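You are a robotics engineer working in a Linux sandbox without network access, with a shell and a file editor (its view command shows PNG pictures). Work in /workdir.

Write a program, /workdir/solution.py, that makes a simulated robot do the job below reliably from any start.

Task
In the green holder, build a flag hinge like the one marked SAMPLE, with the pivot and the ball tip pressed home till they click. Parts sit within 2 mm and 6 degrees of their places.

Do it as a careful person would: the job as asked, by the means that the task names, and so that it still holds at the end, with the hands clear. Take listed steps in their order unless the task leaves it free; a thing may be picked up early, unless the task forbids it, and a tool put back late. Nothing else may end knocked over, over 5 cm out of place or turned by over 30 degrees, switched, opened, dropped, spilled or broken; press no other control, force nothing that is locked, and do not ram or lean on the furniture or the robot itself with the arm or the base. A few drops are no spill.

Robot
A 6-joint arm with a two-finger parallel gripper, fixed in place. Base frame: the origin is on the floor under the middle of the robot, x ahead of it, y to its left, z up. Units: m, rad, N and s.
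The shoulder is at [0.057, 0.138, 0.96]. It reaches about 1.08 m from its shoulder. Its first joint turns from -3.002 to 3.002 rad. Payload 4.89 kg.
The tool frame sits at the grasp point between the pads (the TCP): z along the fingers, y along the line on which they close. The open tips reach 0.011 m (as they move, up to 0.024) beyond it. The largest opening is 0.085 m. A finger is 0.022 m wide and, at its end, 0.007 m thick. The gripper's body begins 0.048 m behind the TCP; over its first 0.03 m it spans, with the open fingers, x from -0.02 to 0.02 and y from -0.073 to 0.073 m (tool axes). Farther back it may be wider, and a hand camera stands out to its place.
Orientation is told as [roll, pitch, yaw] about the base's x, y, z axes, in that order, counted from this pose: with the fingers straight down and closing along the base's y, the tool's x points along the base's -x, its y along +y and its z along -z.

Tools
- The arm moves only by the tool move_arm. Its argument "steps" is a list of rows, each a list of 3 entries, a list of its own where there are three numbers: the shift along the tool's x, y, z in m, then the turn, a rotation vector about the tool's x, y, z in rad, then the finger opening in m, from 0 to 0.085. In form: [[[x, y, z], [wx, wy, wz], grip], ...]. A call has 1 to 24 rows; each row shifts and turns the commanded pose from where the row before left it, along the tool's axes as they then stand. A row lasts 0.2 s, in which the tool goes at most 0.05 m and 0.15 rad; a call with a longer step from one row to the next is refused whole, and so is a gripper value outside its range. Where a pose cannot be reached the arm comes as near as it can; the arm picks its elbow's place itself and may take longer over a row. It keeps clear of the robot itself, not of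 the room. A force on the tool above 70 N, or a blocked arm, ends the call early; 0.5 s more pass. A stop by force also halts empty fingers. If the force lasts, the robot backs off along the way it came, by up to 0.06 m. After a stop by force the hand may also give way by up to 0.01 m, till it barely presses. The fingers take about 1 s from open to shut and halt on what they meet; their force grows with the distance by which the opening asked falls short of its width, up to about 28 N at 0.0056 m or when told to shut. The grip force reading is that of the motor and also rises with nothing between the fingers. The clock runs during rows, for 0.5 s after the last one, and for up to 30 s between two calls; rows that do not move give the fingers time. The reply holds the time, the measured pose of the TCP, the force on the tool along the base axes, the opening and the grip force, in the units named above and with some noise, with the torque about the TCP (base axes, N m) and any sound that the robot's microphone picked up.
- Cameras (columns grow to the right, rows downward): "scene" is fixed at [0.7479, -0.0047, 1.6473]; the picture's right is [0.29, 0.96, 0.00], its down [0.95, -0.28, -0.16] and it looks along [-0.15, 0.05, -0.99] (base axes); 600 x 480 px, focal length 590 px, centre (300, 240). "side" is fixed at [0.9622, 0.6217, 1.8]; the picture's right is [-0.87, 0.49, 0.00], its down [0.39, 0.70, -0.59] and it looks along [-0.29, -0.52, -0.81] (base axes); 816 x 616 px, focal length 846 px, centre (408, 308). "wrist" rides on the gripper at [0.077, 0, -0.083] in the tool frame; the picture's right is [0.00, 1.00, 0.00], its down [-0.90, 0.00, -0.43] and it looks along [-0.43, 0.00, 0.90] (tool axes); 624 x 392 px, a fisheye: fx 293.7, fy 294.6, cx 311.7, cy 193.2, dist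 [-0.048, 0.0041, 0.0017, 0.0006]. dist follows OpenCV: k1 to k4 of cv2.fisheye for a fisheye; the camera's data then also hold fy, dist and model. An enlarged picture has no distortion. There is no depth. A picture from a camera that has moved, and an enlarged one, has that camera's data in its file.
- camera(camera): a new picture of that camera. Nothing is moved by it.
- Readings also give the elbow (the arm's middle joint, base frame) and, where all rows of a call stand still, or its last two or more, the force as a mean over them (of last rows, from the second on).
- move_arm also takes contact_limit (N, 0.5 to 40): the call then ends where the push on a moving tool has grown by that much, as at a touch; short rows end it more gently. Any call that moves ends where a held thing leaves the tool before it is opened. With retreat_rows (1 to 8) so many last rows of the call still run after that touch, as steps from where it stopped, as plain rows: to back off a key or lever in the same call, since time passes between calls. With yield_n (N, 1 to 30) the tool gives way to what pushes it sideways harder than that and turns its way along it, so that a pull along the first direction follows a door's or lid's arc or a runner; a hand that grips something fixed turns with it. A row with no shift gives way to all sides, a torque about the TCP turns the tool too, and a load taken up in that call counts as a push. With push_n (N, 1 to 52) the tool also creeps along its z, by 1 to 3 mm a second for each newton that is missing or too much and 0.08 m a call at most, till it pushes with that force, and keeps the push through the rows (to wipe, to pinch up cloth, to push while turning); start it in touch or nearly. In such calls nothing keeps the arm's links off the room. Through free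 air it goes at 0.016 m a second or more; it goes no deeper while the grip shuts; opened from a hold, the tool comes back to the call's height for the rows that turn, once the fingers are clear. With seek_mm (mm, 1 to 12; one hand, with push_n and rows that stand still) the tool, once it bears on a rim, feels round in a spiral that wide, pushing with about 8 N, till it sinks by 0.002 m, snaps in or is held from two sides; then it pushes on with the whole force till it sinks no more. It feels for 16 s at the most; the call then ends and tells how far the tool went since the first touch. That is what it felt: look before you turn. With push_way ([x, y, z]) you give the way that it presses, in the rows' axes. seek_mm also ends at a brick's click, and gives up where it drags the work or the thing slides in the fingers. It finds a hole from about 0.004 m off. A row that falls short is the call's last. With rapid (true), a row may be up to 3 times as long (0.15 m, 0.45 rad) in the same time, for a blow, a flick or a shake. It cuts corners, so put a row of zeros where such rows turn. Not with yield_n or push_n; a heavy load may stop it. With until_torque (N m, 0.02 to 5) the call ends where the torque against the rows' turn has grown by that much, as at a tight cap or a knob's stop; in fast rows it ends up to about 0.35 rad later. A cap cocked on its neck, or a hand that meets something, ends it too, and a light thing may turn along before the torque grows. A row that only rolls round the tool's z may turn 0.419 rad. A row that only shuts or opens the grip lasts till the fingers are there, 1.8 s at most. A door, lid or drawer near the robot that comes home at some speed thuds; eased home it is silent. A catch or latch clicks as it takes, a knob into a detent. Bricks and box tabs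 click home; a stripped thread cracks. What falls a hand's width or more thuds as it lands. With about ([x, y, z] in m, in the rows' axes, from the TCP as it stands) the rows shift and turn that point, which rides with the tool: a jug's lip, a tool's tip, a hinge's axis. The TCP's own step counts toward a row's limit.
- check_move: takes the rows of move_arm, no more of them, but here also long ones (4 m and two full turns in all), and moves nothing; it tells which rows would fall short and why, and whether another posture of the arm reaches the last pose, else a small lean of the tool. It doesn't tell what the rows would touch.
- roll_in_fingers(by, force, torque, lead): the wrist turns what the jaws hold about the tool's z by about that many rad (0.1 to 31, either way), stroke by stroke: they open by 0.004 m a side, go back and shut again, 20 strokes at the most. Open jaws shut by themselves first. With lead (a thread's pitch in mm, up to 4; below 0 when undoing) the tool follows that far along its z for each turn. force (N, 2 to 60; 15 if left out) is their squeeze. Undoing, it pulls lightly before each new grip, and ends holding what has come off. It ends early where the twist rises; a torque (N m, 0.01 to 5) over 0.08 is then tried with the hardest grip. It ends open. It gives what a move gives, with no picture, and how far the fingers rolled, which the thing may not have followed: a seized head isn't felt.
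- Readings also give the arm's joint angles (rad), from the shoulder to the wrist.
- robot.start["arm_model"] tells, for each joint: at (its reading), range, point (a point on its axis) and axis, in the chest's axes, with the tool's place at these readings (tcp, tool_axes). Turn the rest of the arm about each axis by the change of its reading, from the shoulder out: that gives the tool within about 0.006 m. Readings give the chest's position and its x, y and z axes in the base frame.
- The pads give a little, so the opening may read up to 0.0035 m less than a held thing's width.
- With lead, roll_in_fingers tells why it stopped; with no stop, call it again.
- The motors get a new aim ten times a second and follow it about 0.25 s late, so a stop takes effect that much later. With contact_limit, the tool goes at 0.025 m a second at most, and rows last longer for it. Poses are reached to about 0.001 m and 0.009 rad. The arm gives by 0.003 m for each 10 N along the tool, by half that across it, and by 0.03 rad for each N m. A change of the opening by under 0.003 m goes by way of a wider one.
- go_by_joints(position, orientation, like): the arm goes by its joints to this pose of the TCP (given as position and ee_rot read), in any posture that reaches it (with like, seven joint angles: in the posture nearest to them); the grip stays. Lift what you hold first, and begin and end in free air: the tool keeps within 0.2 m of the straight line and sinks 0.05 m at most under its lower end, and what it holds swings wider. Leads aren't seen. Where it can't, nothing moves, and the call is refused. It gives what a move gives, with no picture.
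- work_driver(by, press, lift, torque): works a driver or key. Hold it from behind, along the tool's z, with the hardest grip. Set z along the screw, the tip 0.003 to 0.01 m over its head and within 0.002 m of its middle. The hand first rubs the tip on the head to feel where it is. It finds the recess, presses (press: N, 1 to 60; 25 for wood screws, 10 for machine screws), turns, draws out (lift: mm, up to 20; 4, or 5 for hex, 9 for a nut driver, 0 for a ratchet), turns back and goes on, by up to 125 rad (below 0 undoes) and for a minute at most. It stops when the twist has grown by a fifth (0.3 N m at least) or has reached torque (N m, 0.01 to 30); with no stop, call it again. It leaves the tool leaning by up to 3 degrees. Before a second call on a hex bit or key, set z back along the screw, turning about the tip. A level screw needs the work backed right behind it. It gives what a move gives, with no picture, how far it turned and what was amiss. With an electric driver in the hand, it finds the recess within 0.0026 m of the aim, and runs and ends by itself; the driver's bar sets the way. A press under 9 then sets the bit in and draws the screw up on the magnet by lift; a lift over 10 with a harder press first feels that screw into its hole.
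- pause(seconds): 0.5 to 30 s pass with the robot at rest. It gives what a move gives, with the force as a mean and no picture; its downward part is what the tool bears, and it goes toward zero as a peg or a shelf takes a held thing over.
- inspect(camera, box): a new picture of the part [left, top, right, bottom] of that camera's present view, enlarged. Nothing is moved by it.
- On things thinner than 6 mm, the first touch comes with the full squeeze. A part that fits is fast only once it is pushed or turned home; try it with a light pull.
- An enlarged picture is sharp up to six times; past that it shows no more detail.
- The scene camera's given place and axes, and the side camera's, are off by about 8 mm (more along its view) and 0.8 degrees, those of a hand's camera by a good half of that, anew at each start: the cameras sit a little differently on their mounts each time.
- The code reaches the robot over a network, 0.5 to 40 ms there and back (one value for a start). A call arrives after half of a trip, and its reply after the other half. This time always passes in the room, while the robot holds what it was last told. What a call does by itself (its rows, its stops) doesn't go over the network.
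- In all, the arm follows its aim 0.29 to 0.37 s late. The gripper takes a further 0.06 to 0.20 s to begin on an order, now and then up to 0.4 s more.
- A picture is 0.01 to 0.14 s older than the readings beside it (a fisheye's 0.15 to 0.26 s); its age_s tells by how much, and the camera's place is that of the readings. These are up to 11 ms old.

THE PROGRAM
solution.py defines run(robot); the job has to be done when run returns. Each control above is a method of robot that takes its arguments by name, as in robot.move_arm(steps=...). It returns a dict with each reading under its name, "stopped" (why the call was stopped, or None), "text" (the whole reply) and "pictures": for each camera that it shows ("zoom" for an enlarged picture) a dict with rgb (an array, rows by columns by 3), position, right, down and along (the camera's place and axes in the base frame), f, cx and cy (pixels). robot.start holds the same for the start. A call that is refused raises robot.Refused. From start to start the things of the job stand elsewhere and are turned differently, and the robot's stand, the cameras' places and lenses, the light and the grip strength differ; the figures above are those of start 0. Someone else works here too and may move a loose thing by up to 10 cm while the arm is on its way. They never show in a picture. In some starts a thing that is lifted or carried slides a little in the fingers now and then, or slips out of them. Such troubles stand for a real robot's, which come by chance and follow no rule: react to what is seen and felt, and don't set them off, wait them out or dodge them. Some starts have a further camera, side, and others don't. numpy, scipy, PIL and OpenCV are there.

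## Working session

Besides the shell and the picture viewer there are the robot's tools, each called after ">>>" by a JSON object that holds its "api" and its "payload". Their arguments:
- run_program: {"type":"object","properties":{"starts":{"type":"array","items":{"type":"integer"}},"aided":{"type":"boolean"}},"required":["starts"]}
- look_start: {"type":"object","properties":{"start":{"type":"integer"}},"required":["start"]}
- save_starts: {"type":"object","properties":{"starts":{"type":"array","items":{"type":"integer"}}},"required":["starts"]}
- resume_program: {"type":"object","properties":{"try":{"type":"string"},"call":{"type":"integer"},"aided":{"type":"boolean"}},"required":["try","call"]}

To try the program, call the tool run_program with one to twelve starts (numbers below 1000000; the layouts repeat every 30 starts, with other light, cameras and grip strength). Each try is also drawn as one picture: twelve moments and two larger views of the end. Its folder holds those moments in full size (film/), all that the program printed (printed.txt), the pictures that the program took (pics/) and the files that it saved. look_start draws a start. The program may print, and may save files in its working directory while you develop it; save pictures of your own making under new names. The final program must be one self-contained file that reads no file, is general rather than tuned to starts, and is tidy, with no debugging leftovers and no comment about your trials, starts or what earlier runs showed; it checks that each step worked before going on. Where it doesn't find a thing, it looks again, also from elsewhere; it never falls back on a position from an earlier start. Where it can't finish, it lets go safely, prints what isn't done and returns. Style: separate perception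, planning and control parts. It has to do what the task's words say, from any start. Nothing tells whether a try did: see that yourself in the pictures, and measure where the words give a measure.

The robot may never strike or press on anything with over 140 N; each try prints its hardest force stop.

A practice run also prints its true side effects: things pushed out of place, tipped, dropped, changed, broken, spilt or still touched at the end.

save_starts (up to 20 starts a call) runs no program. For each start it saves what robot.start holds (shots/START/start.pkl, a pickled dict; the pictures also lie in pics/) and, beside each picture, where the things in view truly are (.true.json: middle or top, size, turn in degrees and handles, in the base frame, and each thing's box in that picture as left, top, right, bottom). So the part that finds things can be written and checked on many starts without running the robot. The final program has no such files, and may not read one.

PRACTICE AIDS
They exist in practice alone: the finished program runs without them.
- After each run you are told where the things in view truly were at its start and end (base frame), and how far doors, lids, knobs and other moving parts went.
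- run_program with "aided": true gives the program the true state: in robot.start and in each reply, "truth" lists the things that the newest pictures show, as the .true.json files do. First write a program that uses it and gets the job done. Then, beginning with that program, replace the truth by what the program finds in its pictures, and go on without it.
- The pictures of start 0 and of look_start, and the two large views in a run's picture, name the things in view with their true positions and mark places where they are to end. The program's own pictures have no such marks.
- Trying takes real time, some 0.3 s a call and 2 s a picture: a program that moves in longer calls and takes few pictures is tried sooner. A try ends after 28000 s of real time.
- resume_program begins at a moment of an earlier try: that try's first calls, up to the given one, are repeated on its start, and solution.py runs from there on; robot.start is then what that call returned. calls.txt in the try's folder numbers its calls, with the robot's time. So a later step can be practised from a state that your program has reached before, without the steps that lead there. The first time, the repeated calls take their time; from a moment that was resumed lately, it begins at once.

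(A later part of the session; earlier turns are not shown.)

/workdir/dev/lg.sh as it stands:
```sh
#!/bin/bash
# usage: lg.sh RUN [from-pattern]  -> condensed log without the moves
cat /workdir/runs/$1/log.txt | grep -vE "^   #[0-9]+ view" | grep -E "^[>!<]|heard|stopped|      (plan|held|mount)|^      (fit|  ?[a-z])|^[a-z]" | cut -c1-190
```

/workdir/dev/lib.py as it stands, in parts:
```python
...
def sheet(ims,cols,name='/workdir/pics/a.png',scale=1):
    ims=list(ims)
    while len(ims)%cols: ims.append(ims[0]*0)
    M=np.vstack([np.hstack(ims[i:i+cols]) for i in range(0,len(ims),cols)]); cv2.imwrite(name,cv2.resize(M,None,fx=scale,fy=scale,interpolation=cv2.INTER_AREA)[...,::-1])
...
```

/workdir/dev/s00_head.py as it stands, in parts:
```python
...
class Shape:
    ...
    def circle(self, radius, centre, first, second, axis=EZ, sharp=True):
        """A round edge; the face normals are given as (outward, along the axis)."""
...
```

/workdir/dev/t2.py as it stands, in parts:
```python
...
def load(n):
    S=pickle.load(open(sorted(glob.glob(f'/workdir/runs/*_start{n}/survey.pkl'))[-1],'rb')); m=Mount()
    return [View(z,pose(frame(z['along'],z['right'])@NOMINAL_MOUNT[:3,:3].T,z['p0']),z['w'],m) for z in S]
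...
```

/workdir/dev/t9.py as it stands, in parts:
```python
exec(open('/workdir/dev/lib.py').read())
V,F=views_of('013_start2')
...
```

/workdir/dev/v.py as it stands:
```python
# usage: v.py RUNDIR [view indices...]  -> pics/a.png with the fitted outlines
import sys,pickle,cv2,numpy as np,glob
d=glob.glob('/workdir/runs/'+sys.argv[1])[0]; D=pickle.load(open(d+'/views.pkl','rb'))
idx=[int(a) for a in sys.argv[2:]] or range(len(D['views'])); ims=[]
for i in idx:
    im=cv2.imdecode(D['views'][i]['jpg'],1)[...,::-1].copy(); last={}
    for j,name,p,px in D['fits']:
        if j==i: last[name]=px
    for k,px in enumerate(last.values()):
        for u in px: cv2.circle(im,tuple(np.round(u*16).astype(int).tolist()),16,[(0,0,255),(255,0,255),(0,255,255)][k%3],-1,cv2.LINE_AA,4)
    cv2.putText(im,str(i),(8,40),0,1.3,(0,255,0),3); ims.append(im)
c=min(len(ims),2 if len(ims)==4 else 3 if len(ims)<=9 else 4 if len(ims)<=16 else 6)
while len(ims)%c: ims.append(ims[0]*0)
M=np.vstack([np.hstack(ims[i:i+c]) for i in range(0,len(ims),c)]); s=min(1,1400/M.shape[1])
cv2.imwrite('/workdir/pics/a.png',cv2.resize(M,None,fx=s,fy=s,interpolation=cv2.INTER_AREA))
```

View /workdir/pics/a.png

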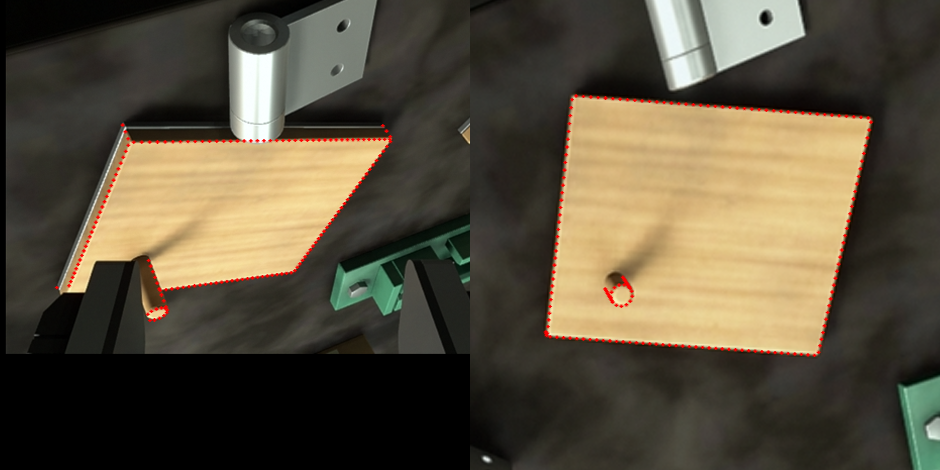

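>>> {"api": "run_program", "payload": {"starts": [2,4,11,21]}}

```text
start 2: the program ran to its end; ended at 549 s after 262 calls; force stops 0; side effects: none; picture: runs/014_start2/film.png
truly, at the start (base frame, m): short hinge wing middle [0.654, -0.136, 0.757], turned 91.0 degrees; brass washer middle [0.752, 0.095, 0.771], turned -126.0 degrees; black ball race middle [0.725, 0.057, 0.774], turned -126.0 degrees; brass washer middle [0.698, 0.02, 0.771], turned -126.0 degrees; long hinge wing middle [0.783, -0.311, 0.772], turned 45.0 degrees; stepped pivot middle [0.785, 0.057, 0.812], turned -126.0 degrees; ball tip middle [0.747, 0.004, 0.775], turned -126.0 degrees; parts board middle [0.742, 0.044, 0.772], turned -126.0 degrees
truly, at the end (base frame, m): short hinge wing middle [0.86, -0.035, 0.781], turned -90.0 degrees; brass washer middle [0.86, -0.016, 0.816], turned -163.0 degrees; black ball race middle [0.86, -0.016, 0.811], turned -136.0 degrees; brass washer middle [0.86, -0.016, 0.805], turned -122.0 degrees; long hinge wing middle [0.86, 0.019, 0.84], turned 90.0 degrees; stepped pivot middle [0.86, -0.015, 0.823], turned -126.0 degrees; ball tip middle [0.86, -0.015, 0.88], turned -177.0 degrees; parts board middle [0.742, 0.044, 0.772], turned -126.0 degrees; parts board middle [0.736, -0.166, 0.768], turned -114.0 degrees; raking hook middle [1.24, 0.129, 0.937], turned -87.0 degrees
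truly, parts that move: press ram slides from 0 (shut) to 86 (open) mm: -0 at the start, -0 to -0 on the way, -0 at the end; hinge's free leaf turns from 178 (shut) to 0 (open) degrees: -0 at the start, -0 to -0 on the way, -0 at the end
< add_next 9s

start 4: the program ran to its end; ended at 740 s after 384 calls; force stops 1, the hardest at 70 N; side effects: none; picture: runs/014_start4/film.png
truly, at the start (base frame, m): short hinge wing middle [0.638, -0.283, 0.757], turned 84.0 degrees; brass washer middle [0.78, 0.153, 0.771], turned -53.0 degrees; black ball race middle [0.808, 0.116, 0.774], turned -53.0 degrees; brass washer middle [0.835, 0.08, 0.771], turned -53.0 degrees; long hinge wing middle [0.839, -0.279, 0.772], turned 82.0 degrees; stepped pivot middle [0.826, 0.174, 0.812], turned -53.0 degrees; ball tip middle [0.865, 0.122, 0.775], turned -53.0 degrees
truly, at the end (base frame, m): short hinge wing middle [0.833, -0.027, 0.77], turned -166.0 degrees; brass washer middle [0.857, -0.058, 0.76], turned -167.0 degrees; black ball race middle [0.855, -0.053, 0.76], turned -166.0 degrees; brass washer middle [0.854, -0.047, 0.76], turned -167.0 degrees; long hinge wing middle [0.833, -0.09, 0.776], turned -167.0 degrees; stepped pivot middle [0.858, -0.064, 0.76], turned -166.0 degrees; ball tip middle [0.872, -0.121, 0.76], turned -166.0 degrees; parts board middle [0.826, 0.13, 0.772], turned -53.0 degrees
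truly, parts that move: press ram slides from 0 (shut) to 86 (open) mm: -0 at the start, -0 to -0 on the way, -0 at the end; hinge's free leaf turns from 178 (shut) to 0 (open) degrees: -0 at the start, -0 to -0 on the way, -0 at the end
Looking again, as there is no way to take hold of the ball tip.

start 11: the program ran to its end; ended at 577 s after 277 calls; force stops 0; side effects: none; picture: runs/014_start11/film.png
truly, at the start (base frame, m): short hinge wing middle [0.708, -0.184, 0.773], turned -18.0 degrees; brass washer middle [0.755, 0.162, 0.771], turned -99.0 degrees; black ball race middle [0.748, 0.117, 0.774], turned -99.0 degrees; brass washer middle [0.741, 0.072, 0.771], turned -99.0 degrees; long hinge wing middle [0.794, -0.103, 0.756], turned 103.0 degrees; stepped pivot middle [0.802, 0.144, 0.812], turned -99.0 degrees; ball tip middle [0.781, 0.117, 0.775], turned -96.0 degrees; parts board middle [0.769, 0.114, 0.772], turned -99.0 degrees
truly, at the end (base frame, m): short hinge wing middle [0.86, -0.085, 0.781], turned -90.0 degrees; brass washer middle [0.86, -0.066, 0.805], turned -124.0 degrees; black ball race middle [0.86, -0.066, 0.811], turned -106.0 degrees; brass washer middle [0.86, -0.065, 0.816], turned 178.0 degrees; long hinge wing middle [0.86, -0.031, 0.84], turned 89.0 degrees; stepped pivot middle [0.86, -0.065, 0.823], turned -120.0 degrees; ball tip middle [0.86, -0.065, 0.88], turned -106.0 degrees; parts board middle [0.82, -0.255, 0.768], turned -90.0 degrees; parts board middle [0.769, 0.114, 0.772], turned -99.0 degrees; raking hook middle [1.24, 0.079, 0.937], turned -87.0 degrees
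truly, parts that move: press ram slides from 0 (shut) to 86 (open) mm: -0 at the start, -0 to -0 on the way, -0 at the end
< add_next 8s

start 21: the program ran to its end; ended at 384 s after 162 calls; force stops 0; side effects: none; picture: runs/014_start21/film.png
truly, at the start (base frame, m): short hinge wing middle [0.817, -0.028, 0.763], turned -175.0 degrees; brass washer middle [0.854, 0.297, 0.771], turned -66.0 degrees; black ball race middle [0.873, 0.255, 0.774], turned -66.0 degrees; brass washer middle [0.892, 0.213, 0.771], turned -66.0 degrees; long hinge wing middle [0.715, 0.019, 0.772], turned 36.0 degrees; stepped pivot middle [0.903, 0.307, 0.812], turned -66.0 degrees; ball tip middle [0.93, 0.247, 0.775], turned -66.0 degrees; parts board middle [0.82, -0.105, 0.768], turned -90.0 degrees
truly, at the end (base frame, m): short hinge wing middle [0.758, 0.174, 0.773], turned -68.0 degrees; brass washer middle [0.854, 0.297, 0.771], turned -66.0 degrees; black ball race middle [0.873, 0.255, 0.774], turned -66.0 degrees; brass washer middle [0.892, 0.213, 0.771], turned -66.0 degrees; long hinge wing middle [0.715, 0.019, 0.772], turned 36.0 degrees; stepped pivot middle [0.903, 0.307, 0.812], turned -66.0 degrees; ball tip middle [0.93, 0.247, 0.775], turned -66.0 degrees; parts board middle [0.893, 0.264, 0.772], turned -66.0 degrees; parts board middle [0.82, -0.105, 0.768], turned -90.0 degrees
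Looking again, as the long wing is not where it was.
```

```bash
cd /workdir; for n in 2 4 11 21; do echo == $n; dev/lg.sh 014_start$n | grep -E "^!|plan|heard|take_stock" | cut -c1-150; done
```

```text
== 2
> take_stock
< take_stock 28s
      plan bench cost 1.78 snug True tool z [0.44, 0.36, -0.83] y [-0.02, 0.92, 0.39] 5.4s
      plan bench cost 2.67 snug True tool z [0.34, 0.28, -0.9] y [-0.01, 0.96, 0.3] 3.8s
!! the short wing is not seen in the fingers
!! the short wing is not seen in the fingers
> take_stock
< take_stock 23s
      plan goal cost 0.00 snug False tool z [0.01, 0.01, -1.0] y [-0.53, 0.85, 0.0] 0.3s
      plan goal cost 0.00 snug False tool z [0.0, 0.0, -1.0] y [-0.81, 0.59, 0.0] 0.3s
   #115 t264.6 [2] push_n=5 p[859.6, -16.1, 861.8] F[-1.0, 0.33, 3.27] w0.01 g42.5  {'heard': 'snap'}
      plan goal cost 0.00 snug False tool z [-0.0, 0.0, -1.0] y [-0.78, 0.62, 0.0] 6.5s
      plan goal cost 0.00 snug False tool z [-0.0, -0.0, -1.0] y [-0.69, 0.72, -0.0] 6.3s
      plan goal cost 0.00 snug False tool z [0.0, -0.0, -1.0] y [-0.95, -0.32, -0.0] 3.7s
      plan goal cost 0.00 snug False tool z [0.0, -0.0, -1.0] y [-0.95, -0.32, -0.0] 1.5s
      plan goal cost 0.00 snug False tool z [-0.04, -0.04, -1.0] y [-0.71, 0.7, -0.0] 0.2s
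      plan goal cost 0.00 snug False tool z [-0.0, -0.0, -1.0] y [-0.6, 0.8, -0.0] 4.4s
   #255 t537.1 [6] push_n=12 p[859.8, -15.0, 891.6] F[-0.32, -0.15, 8.25] w0.0197 g42.9  {'heard': 'snap'}
== 4
> take_stock
< take_stock 27s
      plan bench cost 2.67 snug True tool z [0.38, 0.28, -0.88] y [0.1, 0.93, 0.34] 5.6s
      plan bench cost 3.20 snug True tool z [0.38, 0.24, -0.9] y [0.1, 0.95, 0.3] 5.7s
      plan goal cost 0.00 snug False tool z [0.0, 0.0, -1.0] y [0.26, 0.97, 0.0] 0.2s
      plan goal cost 0.00 snug False tool z [0.01, 0.0, -1.0] y [-0.92, 0.39, -0.0] 0.2s
   #103 t217.1 [6] push_n=8 p[809.4, -65.3, 859.7] F[-1.23, 0.68, 5.98] w0.0095 g42.0  {'heard': 'snap'}
      plan goal cost 0.00 snug False tool z [0.0, -0.0, -1.0] y [-0.67, 0.75, -0.0] 7.2s
      plan goal cost 0.00 snug False tool z [-0.0, -0.0, -1.0] y [-0.79, 0.62, 0.0] 6.9s
      plan goal cost 0.00 snug False tool z [0.0, 0.0, -1.0] y [-0.63, 0.78, 0.0] 3.1s
      plan goal cost 0.00 snug False tool z [-0.0, -0.0, -1.0] y [-0.63, 0.78, -0.0] 3.8s
      plan goal cost 0.00 snug False tool z [0.0, -0.06, -1.0] y [-0.99, 0.14, -0.01] 0.1s
      plan goal cost 0.00 snug False tool z [-0.0, -0.0, -1.0] y [-0.99, -0.12, 0.0] 3.5s
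   #242 t485.5 [6] push_n=12 p[810.2, -66.2, 892.2] F[-0.65, 0.66, 8.83] w0.0195 g42.1  {'heard': 'snap'}
!! the ball tip is not seen at its seat
> take_stock
< take_stock 9s
      plan goal cost 0.00 snug False tool z [-0.0, -0.01, -1.0] y [0.07, 1.0, -0.01] 4.0s
!! the ball tip does not go into its place
!! the arm was stopped on its way: stopped in row 8: the force on the tool passed its limit at 70 N (the readings are from after the stop); the comman
   #318 t624.1 [9]  p[783.5, -44.2, 1019.4] F[0.3, 0.53, -0.24] w0.0303 g0.2  {'heard': 'thud', 'stops so far': '1, the hardest at 70 N'}
> take_stock
< take_stock 8s
      plan goal cost 0.89 snug True tool z [0.26, -0.65, -0.71] y [0.93, 0.37, -0.0] 2.7s
      plan goal cost 0.89 snug True tool z [0.26, -0.63, -0.73] y [0.92, 0.39, -0.0] 2.4s
!! the ball tip is not seen at its seat
> take_stock
< take_stock 8s
!! there is no way to take hold of the ball tip
== 11
> take_stock
< take_stock 28s
      plan goal cost 0.00 snug False tool z [0.0, -0.0, -1.0] y [0.31, 0.95, 0.0] 0.2s
      plan goal cost 0.00 snug False tool z [0.0, 0.0, -1.0] y [-0.91, 0.41, -0.0] 0.3s
   #77 t168.4 [2] push_n=5 p[860.7, -65.0, 861.5] F[-0.51, 0.15, 1.91] w0.0102 g31.1  {'heard': 'snap'}
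      plan goal cost 0.00 snug False tool z [-0.0, 0.0, -1.0] y [0.04, 1.0, 0.0] 6.1s
      plan goal cost 0.00 snug False tool z [-0.0, 0.0, -1.0] y [-0.59, 0.81, 0.0] 6.8s
      plan goal cost 0.00 snug False tool z [0.0, -0.0, -1.0] y [-0.99, 0.16, -0.0] 5.1s
!! the ball tip is not where it was
> take_stock
< take_stock 16s
      plan goal cost 0.00 snug False tool z [0.0, 0.0, -1.0] y [0.1, 0.99, 0.0] 4.9s
      plan bench cost 2.67 snug True tool z [-0.29, 0.27, -0.92] y [0.23, -0.91, -0.34] 2.6s
      plan bench cost 3.20 snug True tool z [-0.31, 0.22, -0.93] y [0.22, -0.93, -0.3] 2.9s
      plan goal cost 0.00 snug False tool z [0.0, 0.0, -1.0] y [0.71, 0.71, 0.0] 0.1s
      plan goal cost 0.00 snug False tool z [-0.0, -0.0, -1.0] y [-0.92, 0.38, 0.0] 4.1s
   #270 t562.9 [6] push_n=15 p[860.4, -66.0, 891.5] F[-0.36, 0.65, 12.76] w0.0194 g30.7  {'heard': 'snap'}
== 21
> take_stock
< take_stock 28s
      plan bench cost 2.67 snug True tool z [-0.27, 0.18, -0.94] y [-0.96, 0.05, 0.28] 8.0s
      plan bench cost 2.67 snug True tool z [-0.28, 0.08, -0.96] y [-0.96, 0.04, 0.28] 6.4s
!! the arm was stopped on its way: stopped in row 7: the held thing left the tool; the commanded pose is now the measured one
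> take_stock
< take_stock 23s
      plan bench cost 2.00 snug True tool z [-0.28, 0.21, -0.93] y [-0.92, 0.21, 0.33] 5.5s
      plan bench cost 2.29 snug True tool z [-0.29, 0.19, -0.94] y [-0.92, 0.22, 0.33] 5.5s
      plan goal cost 0.00 snug False tool z [0.0, 0.0, -1.0] y [-0.71, 0.71, 0.0] 0.3s
!! the short wing is not seen in the fingers
> take_stock
< take_stock 23s
      plan goal cost 0.00 snug False tool z [0.01, 0.0, -1.0] y [0.91, 0.41, 0.01] 0.1s
!! the arm was stopped on its way: stopped in row 7: the held thing left the tool; the commanded pose is now the measured one
> take_stock
< take_stock 22s
      plan goal cost 0.00 snug False tool z [0.01, 0.0, -1.0] y [0.93, 0.37, 0.01] 0.1s
!! the long wing is not where it was
```

```bash
cd /workdir; grep -n -A14 "plan bench cost 2.67" runs/014_start2/log.txt | head -0; sed -n '/> pick_up short/,/> take_stock/p' runs/014_start2/log.txt | head -48 | cut -c1-150 | grep -v "^   #.*\[4\]"; echo; grep -B8 -m1 "not seen at its seat" runs/014_start4/log.txt | cut -c1-150; echo;  sed -n '/> pick_up short/,$p' runs/014_start21/log.txt | grep -vE "^      +[a-z]+ (board|wing|race|tip)|^       |view|> search|< search|> check" | grep -B4 -E "^!!" | cut -c1-170
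```

```text
> pick_up short wing [677.1, -154.3, 759.6] ax [-1.0, -0.013, -0.001] yaw 90.7 q 0.86
   #37 t101.1 [11] push_n=5 p[636.4, -163.6, 787.0] F[0.36, 0.0, -0.05] w0.025 g0.0  
   #38 t102.1 [2] push_n=5 p[638.2, -162.7, 783.9] F[0.48, 0.22, -0.32] w0.025 g0.3  
   #39 t103.2 [2] push_n=2.5 p[638.1, -162.5, 783.0] F[-0.02, -0.19, 0.29] w0.025 g0.1  
   #40 t104.2 [2] push_n=2.5 p[638.8, -162.3, 781.1] F[-0.42, -0.01, 0.16] w0.025 g0.1  
   #41 t105.3 [2] push_n=2.5 p[639.1, -160.8, 780.3] F[-0.11, 0.1, 1.09] w0.025 g0.3  
   #42 t106.3 [2] push_n=2.5 p[639.1, -160.8, 780.3] F[-0.26, 0.31, 2.7] w0.025 g0.4  
   #44 t110.2 [7]  p[639.7, -161.2, 814.5] F[0.23, 0.04, -1.48] w0.0199 g42.8  
> set_down
> line_up
   #45 t116.2 [24]  p[714.9, 174.6, 915.1] F[0.2, 0.3, -1.4] w0.0199 g43.1  
   #46 t119.2 [12]  p[734.5, 257.1, 808.8] F[0.09, 0.26, 1.31] w0.0181 g42.8  
> measure_held
   #47 view 16
      fit [16] short wing [735.8, 247.2, 773.5] ax [-0.01, -0.004, 1.0] yaw -149.7 q 0.21 moved [0.5, 1.3, 1.2]
!! the short wing is not seen in the fingers
Looking again, as the short wing is not seen in the fingers.
> clear_hand
   #48 t122.1 [9]  p[735.2, 257.1, 926.7] F[-0.15, -0.05, -0.77] w0.0176 g42.1  
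> set_down
> line_up
   #49 t124.8 [9]  p[733.9, 297.4, 808.6] F[-0.24, 0.3, 5.47] w0.0176 g43.3  
> measure_held
   #50 view 17
      fit [17] short wing [735.5, 287.2, 772.7] ax [-0.016, -0.008, 1.0] yaw -149.7 q 0.22 moved [-0.2, 1.1, 0.6]
!! the short wing is not seen in the fingers
   #51 t129.8 [20] push_n=5 p[734.0, 297.3, 808.7] F[-0.47, -0.14, 3.82] w0.0176 g43.1  
   #53 t135.0 [9]  p[734.7, 298.1, 914.3] F[0.17, -0.18, 0.21] w0.03 g0.1  
> review
   #54 t140.6 [24]  p[823.3, 20.3, 916.9] F[-0.5, -0.4, -0.3] w0.03 g0.1  
   #55 t142.4 [6]  p[835.3, -15.0, 918.4] F[-0.13, -0.12, -0.07] w0.03 g0.2  
   #56 view 18
   #57 t146.9 [18]  p[834.6, -55.3, 918.2] F[0.19, -0.16, -0.2] w0.03 g0.0  
   #58 view 19
      fit [18, 19] short wing [861.3, -13.6, 753.6] ax [0.0, -0.007, 1.0] yaw -90.2 q 0.13 moved [0.3, 1.0, -0.2]
> take_stock
> pick_up short wing [735.8, 274.7, 749.9] ax [-0.0, -0.002, 1.0] yaw -147.6 q 0.78
   #75 t193.2 [11] push_n=5 p[736.4, 274.8, 799.7] F[0.05, 0.0, 0.03] w0.0323 g0.0  
   #76 t194.3 [2] push_n=2.5 p[736.2, 274.8, 797.7] F[-0.16, 0.01, -0.18] w0.0323 g0.1  
   #77 t195.3 [2] push_n=2.5 p[736.3, 274.9, 795.8] F[0.24, -0.4, 0.02] w0.0323 g0.1  
   #79 t199.2 [7]  p[735.4, 275.9, 830.8] F[0.36, -0.01, -1.24] w0.0199 g43.2  

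   #244 t488.7 [4]  p[809.5, -65.9, 891.6] F[-0.14, 0.21, 0.39] w0.0297 g0.1  
   #245 t490.3 [5]  p[811.0, -66.2, 928.4] F[-0.19, 0.35, 0.13] w0.0297 g0.1  
> review
   #246 t495.6 [23]  p[784.2, -43.8, 1016.7] F[0.01, 0.11, -0.1] w0.0297 g0.1  
   #247 view 58
   #248 t500.0 [18]  p[785.3, -86.7, 1017.3] F[0.15, 0.0, -0.13] w0.0297 g0.0  
   #249 view 59
      fit [58, 59] ball tip [810.3, -65.5, 865.4] ax [-0.0, 0.006, 1.0] yaw -93.0 q 0.89 moved [0.2, -0.3, 0.3]
!! the ball tip is not seen at its seat

   #36 t100.2 [3] push_n=2.5 p[842.2, -34.5, 789.1] F[-0.08, -0.16, -0.01] w0.0253 g0.0  
   #37 t101.2 [2] push_n=2.5 p[842.3, -34.6, 788.8] F[0.25, -0.23, 2.55] w0.0256 g0.7  
   #38 t103.2 [4]  p[842.6, -34.0, 790.1] F[0.15, 1.19, 6.77] w0.02 g22.1  
   #39 t105.3 [7]  p[842.4, -34.8, 822.1] F[-0.1, 0.16, 0.41] w0.0 g17.6 stopped in row 7: the held thing left the tool; the commanded pose is now the measured one {'stop
!! the arm was stopped on its way: stopped in row 7: the held thing left the tool; the commanded pose is now the measured one
--
   #100 t240.4 [4] push_n=5 p[860.1, 84.7, 812.4] F[-0.95, 2.91, 3.08] w0.0194 g22.1  
   #101 t242.2 [6]  p[860.0, 84.3, 838.5] F[0.01, 0.01, -1.53] w0.0194 g21.9  
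> measure_held
      fit [31] short wing [860.4, 84.3, 794.0] ax [-0.018, 0.047, 0.999] yaw -90.5 q 0.28 moved [0.9, -4.6, 2.5]
!! the short wing is not seen in the fingers
--
   #141 t328.5 [2] push_n=2.5 p[755.6, 182.1, 795.4] F[0.08, -0.05, -0.08] w0.0323 g0.0  
   #142 t329.5 [2] push_n=2.5 p[755.7, 182.3, 793.3] F[0.1, -0.04, -0.22] w0.0323 g0.2  
   #143 t331.2 [4]  p[755.6, 182.3, 793.3] F[-0.35, 0.15, 0.15] w0.0201 g21.5  
   #144 t333.8 [7]  p[755.6, 182.3, 828.1] F[0.19, 0.02, 0.16] w0.0 g16.2 stopped in row 7: the held thing left the tool; the commanded pose is now the measured one {'sto
!! the arm was stopped on its way: stopped in row 7: the held thing left the tool; the commanded pose is now the measured one
--
> approach short wing [751.6, 192.4, 749.7] ax [-0.01, -0.0, 1.0] yaw -68.4 q 0.76
      plan goal cost 0.00 snug False tool z [0.01, 0.0, -1.0] y [0.93, 0.37, 0.01] 0.1s
   #161 t384.5 [20]  p[750.7, 192.7, 899.7] F[0.16, 0.23, -0.03] w0.0519 g0.1  
      fit [51] long wing [686.6, 0.2, 751.8] ax [0.042, 0.052, 0.998] yaw 36.0 q 0.51 moved [0.4, -1.0, 0.3]
!! the long wing is not where it was
```

```bash
cd /workdir; cat > dev/t10.py <<'EOF'
exec(open('/workdir/dev/lib.py').read())
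ims=[]
for run,ids in (('014_start2',(16,17)),('014_start4',(58,)),('014_start21',(30,31,51))):
    D=pickle.load(open(f'/workdir/runs/{run}/views.pkl','rb'))
    for i in ids:
        im=cv2.imdecode(D['views'][i]['jpg'],1).copy(); last={}
        for j,name,p,px in D['fits']:
            if j==i: last[name]=px
        for px in last.values():
            for u in px: cv2.circle(im,tuple(np.round(u*16).astype(int).tolist()),16,(255,0,0),-1,cv2.LINE_AA,4)
        cv2.putText(im,f'{run[4:]} {i}',(8,40),0,1.3,(0,255,0),3); ims.append(cv2.resize(im,(470,470),interpolation=cv2.INTER_AREA))
sheet(ims,3)
EOF
python dev/t10.py; sed -n '/#8[5-9] /,/#101 /p' runs/014_start21/log.txt | cut -c1-140 | tail -22
```

```text
      fit [28, 29] short wing [733.8, 141.2, 748.3] ax [-0.0, -0.002, 1.0] yaw -135.9 q 0.65 moved [-0.1, -0.1, 1.3]
> pick_up short wing [733.8, 141.2, 748.3] ax [-0.0, -0.002, 1.0] yaw -135.9 q 0.00
   #87 t216.9 [4]  p[733.3, 140.9, 821.4] F[0.0, 0.01, -0.12] w0.0316 g0.0  
   #88 t219.7 [11] push_n=5 p[733.3, 140.7, 798.7] F[0.14, -0.03, -0.16] w0.0316 g0.0  
   #89 t220.7 [2] push_n=2.5 p[733.4, 140.8, 796.6] F[0.19, -0.19, -0.23] w0.0316 g0.1  
   #90 t221.7 [2] push_n=2.5 p[733.1, 140.8, 794.7] F[-0.06, 0.0, -0.12] w0.0316 g0.1  
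   #91 t223.5 [4]  p[733.1, 140.7, 794.7] F[-0.01, -0.12, 0.09] w0.0199 g21.5  
   #92 t225.5 [7]  p[733.3, 141.0, 829.5] F[0.05, 0.01, -1.19] w0.0199 g21.8  
> set_down
> line_up
   #93 t229.8 [18]  p[861.0, 83.6, 839.0] F[0.49, -0.48, -1.84] w0.0199 g22.3  
> measure_held
   #94 view 30
      fit [30] short wing [861.2, 84.7, 792.0] ax [0.003, 0.007, 1.0] yaw -90.5 q 0.58 moved [-0.1, 1.2, -1.6]
      held short wing [-1.1, -0.2, 47.0] ax [-0.007, -0.004, -1.0] yaw 0.6 q 0.58
   #95 t231.6 [4]  p[859.8, 84.1, 824.5] F[0.17, -0.09, -1.35] w0.0199 g21.6  
   #96 t234.2 [10] push_n=5 p[859.9, 84.4, 815.0] F[-0.05, 0.94, 1.01] w0.0194 g21.9  
   #97 t235.8 [5] push_n=5 p[860.2, 84.2, 814.2] F[-0.11, 2.04, 2.68] w0.0194 g21.6  
   #98 t237.4 [5] push_n=5 p[860.2, 84.4, 813.6] F[-0.57, 2.49, 2.71] w0.0194 g22.2  
   #99 t239.0 [5] push_n=5 p[860.0, 85.0, 812.4] F[-1.13, 2.66, 2.87] w0.0194 g21.6  
   #100 t240.4 [4] push_n=5 p[860.1, 84.7, 812.4] F[-0.95, 2.91, 3.08] w0.0194 g22.1  
   #101 t242.2 [6]  p[860.0, 84.3, 838.5] F[0.01, 0.01, -1.53] w0.0194 g21.9  
```

View /workdir/pics/a.png

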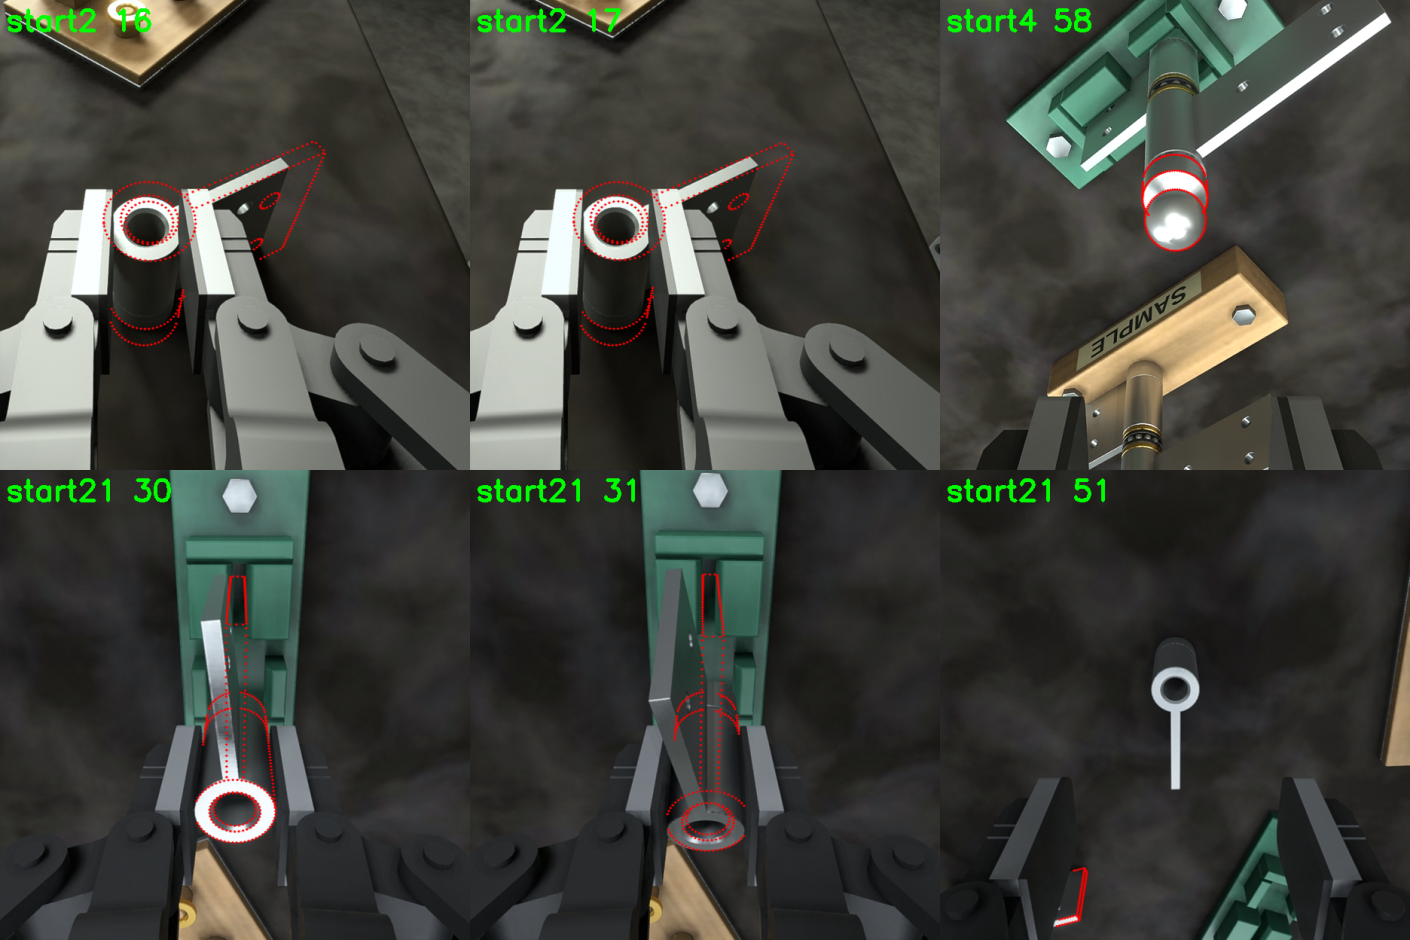

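```bash
cd /workdir; for n in 2 4 11 21; do echo == $n; grep -E "^      held" runs/014_start$n/log.txt | cut -c12-120; done; python dev/v.py 014_start21 28 29 14 15
```

```text
== 2
short wing [0.4, -0.2, 46.1] ax [-0.004, 0.004, -1.0] yaw 0.2 q 0.80
pivot [0.4, 0.2, 91.0] ax [-0.013, -0.004, -1.0] yaw -0.0 q 0.76
washer [-1.0, -0.1, 20.6] ax [-0.019, 0.003, -1.0] yaw -15.1 q 0.89
ball race [0.2, -0.2, 20.7] ax [-0.036, -0.002, -0.999] yaw -15.0 q 0.90
washer [-0.8, -0.1, 20.2] ax [-0.005, -0.003, -1.0] yaw 60.0 q 0.94
long wing [-0.1, 0.2, 44.3] ax [-0.016, -0.011, -1.0] yaw 179.1 q 0.89
ball tip [-0.7, 0.0, 26.7] ax [-0.019, -0.002, -1.0] yaw -15.0 q 0.81
ball tip [-0.7, -0.0, 26.7] ax [-0.025, -0.003, -1.0] yaw -15.0 q 0.83
== 4
short wing [-27.6, -0.0, 35.9] ax [0.936, -0.0, -0.353] yaw 80.0 q 0.79
short wing [-2.0, 0.1, 46.1] ax [0.061, -0.002, -0.998] yaw 2.2 q 0.82
pivot [0.1, 0.1, 90.9] ax [-0.009, -0.002, -1.0] yaw -59.9 q 0.85
washer [-0.0, 0.1, 19.6] ax [-0.002, -0.005, -1.0] yaw -104.9 q 0.96
ball race [0.3, 0.0, 19.3] ax [-0.032, -0.004, -0.999] yaw -75.1 q 0.92
washer [0.5, 0.0, 17.6] ax [-0.002, 0.013, -1.0] yaw -89.8 q 0.94
washer [0.4, -0.0, 17.7] ax [-0.005, 0.011, -1.0] yaw -89.9 q 0.92
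long wing [-1.1, 0.1, 42.8] ax [-0.009, -0.007, -1.0] yaw 179.6 q 0.83
ball tip [-0.5, 0.0, 27.1] ax [-0.0, -0.007, -1.0] yaw -30.0 q 0.86
ball tip [-0.8, -0.2, 26.1] ax [0.003, 0.003, -1.0] yaw -90.7 q 0.87
ball tip [-0.7, -0.1, 26.1] ax [-0.0, 0.005, -1.0] yaw -90.9 q 0.84
ball tip [0.3, 0.2, 26.3] ax [-0.064, -0.013, -0.998] yaw -90.6 q 0.84
ball tip [0.2, 0.3, 26.4] ax [-0.062, -0.015, -0.998] yaw -90.6 q 0.85
ball tip [0.3, 0.2, 26.4] ax [-0.064, -0.011, -0.998] yaw -90.7 q 0.84
ball tip [0.2, 0.2, 26.3] ax [-0.059, -0.01, -0.998] yaw -90.7 q 0.83
ball tip [0.2, 0.2, 26.3] ax [-0.057, -0.011, -0.998] yaw -90.7 q 0.84
ball tip [-3.6, 0.2, 9.7] ax [0.799, -0.02, -0.602] yaw -94.3 q 0.71
ball tip [-4.2, 1.0, 19.4] ax [0.66, -0.06, -0.749] yaw -98.5 q 0.57
ball tip [-4.4, 0.6, 20.8] ax [0.636, -0.032, -0.771] yaw -96.4 q 0.59
== 11
short wing [-1.0, -0.2, 47.3] ax [-0.001, 0.008, -1.0] yaw -179.8 q 0.83
pivot [1.4, 0.1, 90.6] ax [-0.014, -0.0, -1.0] yaw -15.0 q 0.81
washer [0.1, 0.0, 18.8] ax [-0.005, 0.007, -1.0] yaw -89.9 q 0.93
ball race [0.6, 0.1, 18.9] ax [-0.036, -0.004, -0.999] yaw -45.1 q 0.91
washer [-0.5, 0.0, 18.4] ax [-0.019, 0.001, -1.0] yaw -74.9 q 0.90
washer [-0.8, 0.1, 18.9] ax [-0.014, -0.003, -1.0] yaw -74.9 q 0.97
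long wing [-29.0, 0.8, 31.4] ax [0.969, -0.016, -0.248] yaw -85.1 q 0.83
long wing [-1.2, -0.1, 43.2] ax [0.006, 0.006, -1.0] yaw -0.0 q 0.85
ball tip [-0.7, -0.0, 26.7] ax [-0.012, 0.003, -1.0] yaw -15.1 q 0.86
== 21
short wing [-27.9, 0.4, 38.7] ax [0.915, -0.015, -0.402] yaw 76.9 q 0.52
short wing [-1.1, -0.2, 47.0] ax [-0.007, -0.004, -1.0] yaw 0.6 q 0.58
short wing [6.5, -0.3, 44.8] ax [-0.318, 0.003, -0.948] yaw -0.5 q 0.45
short wing [6.2, -0.3, 45.1] ax [-0.314, 0.002, -0.949] yaw -0.1 q 0.50
```

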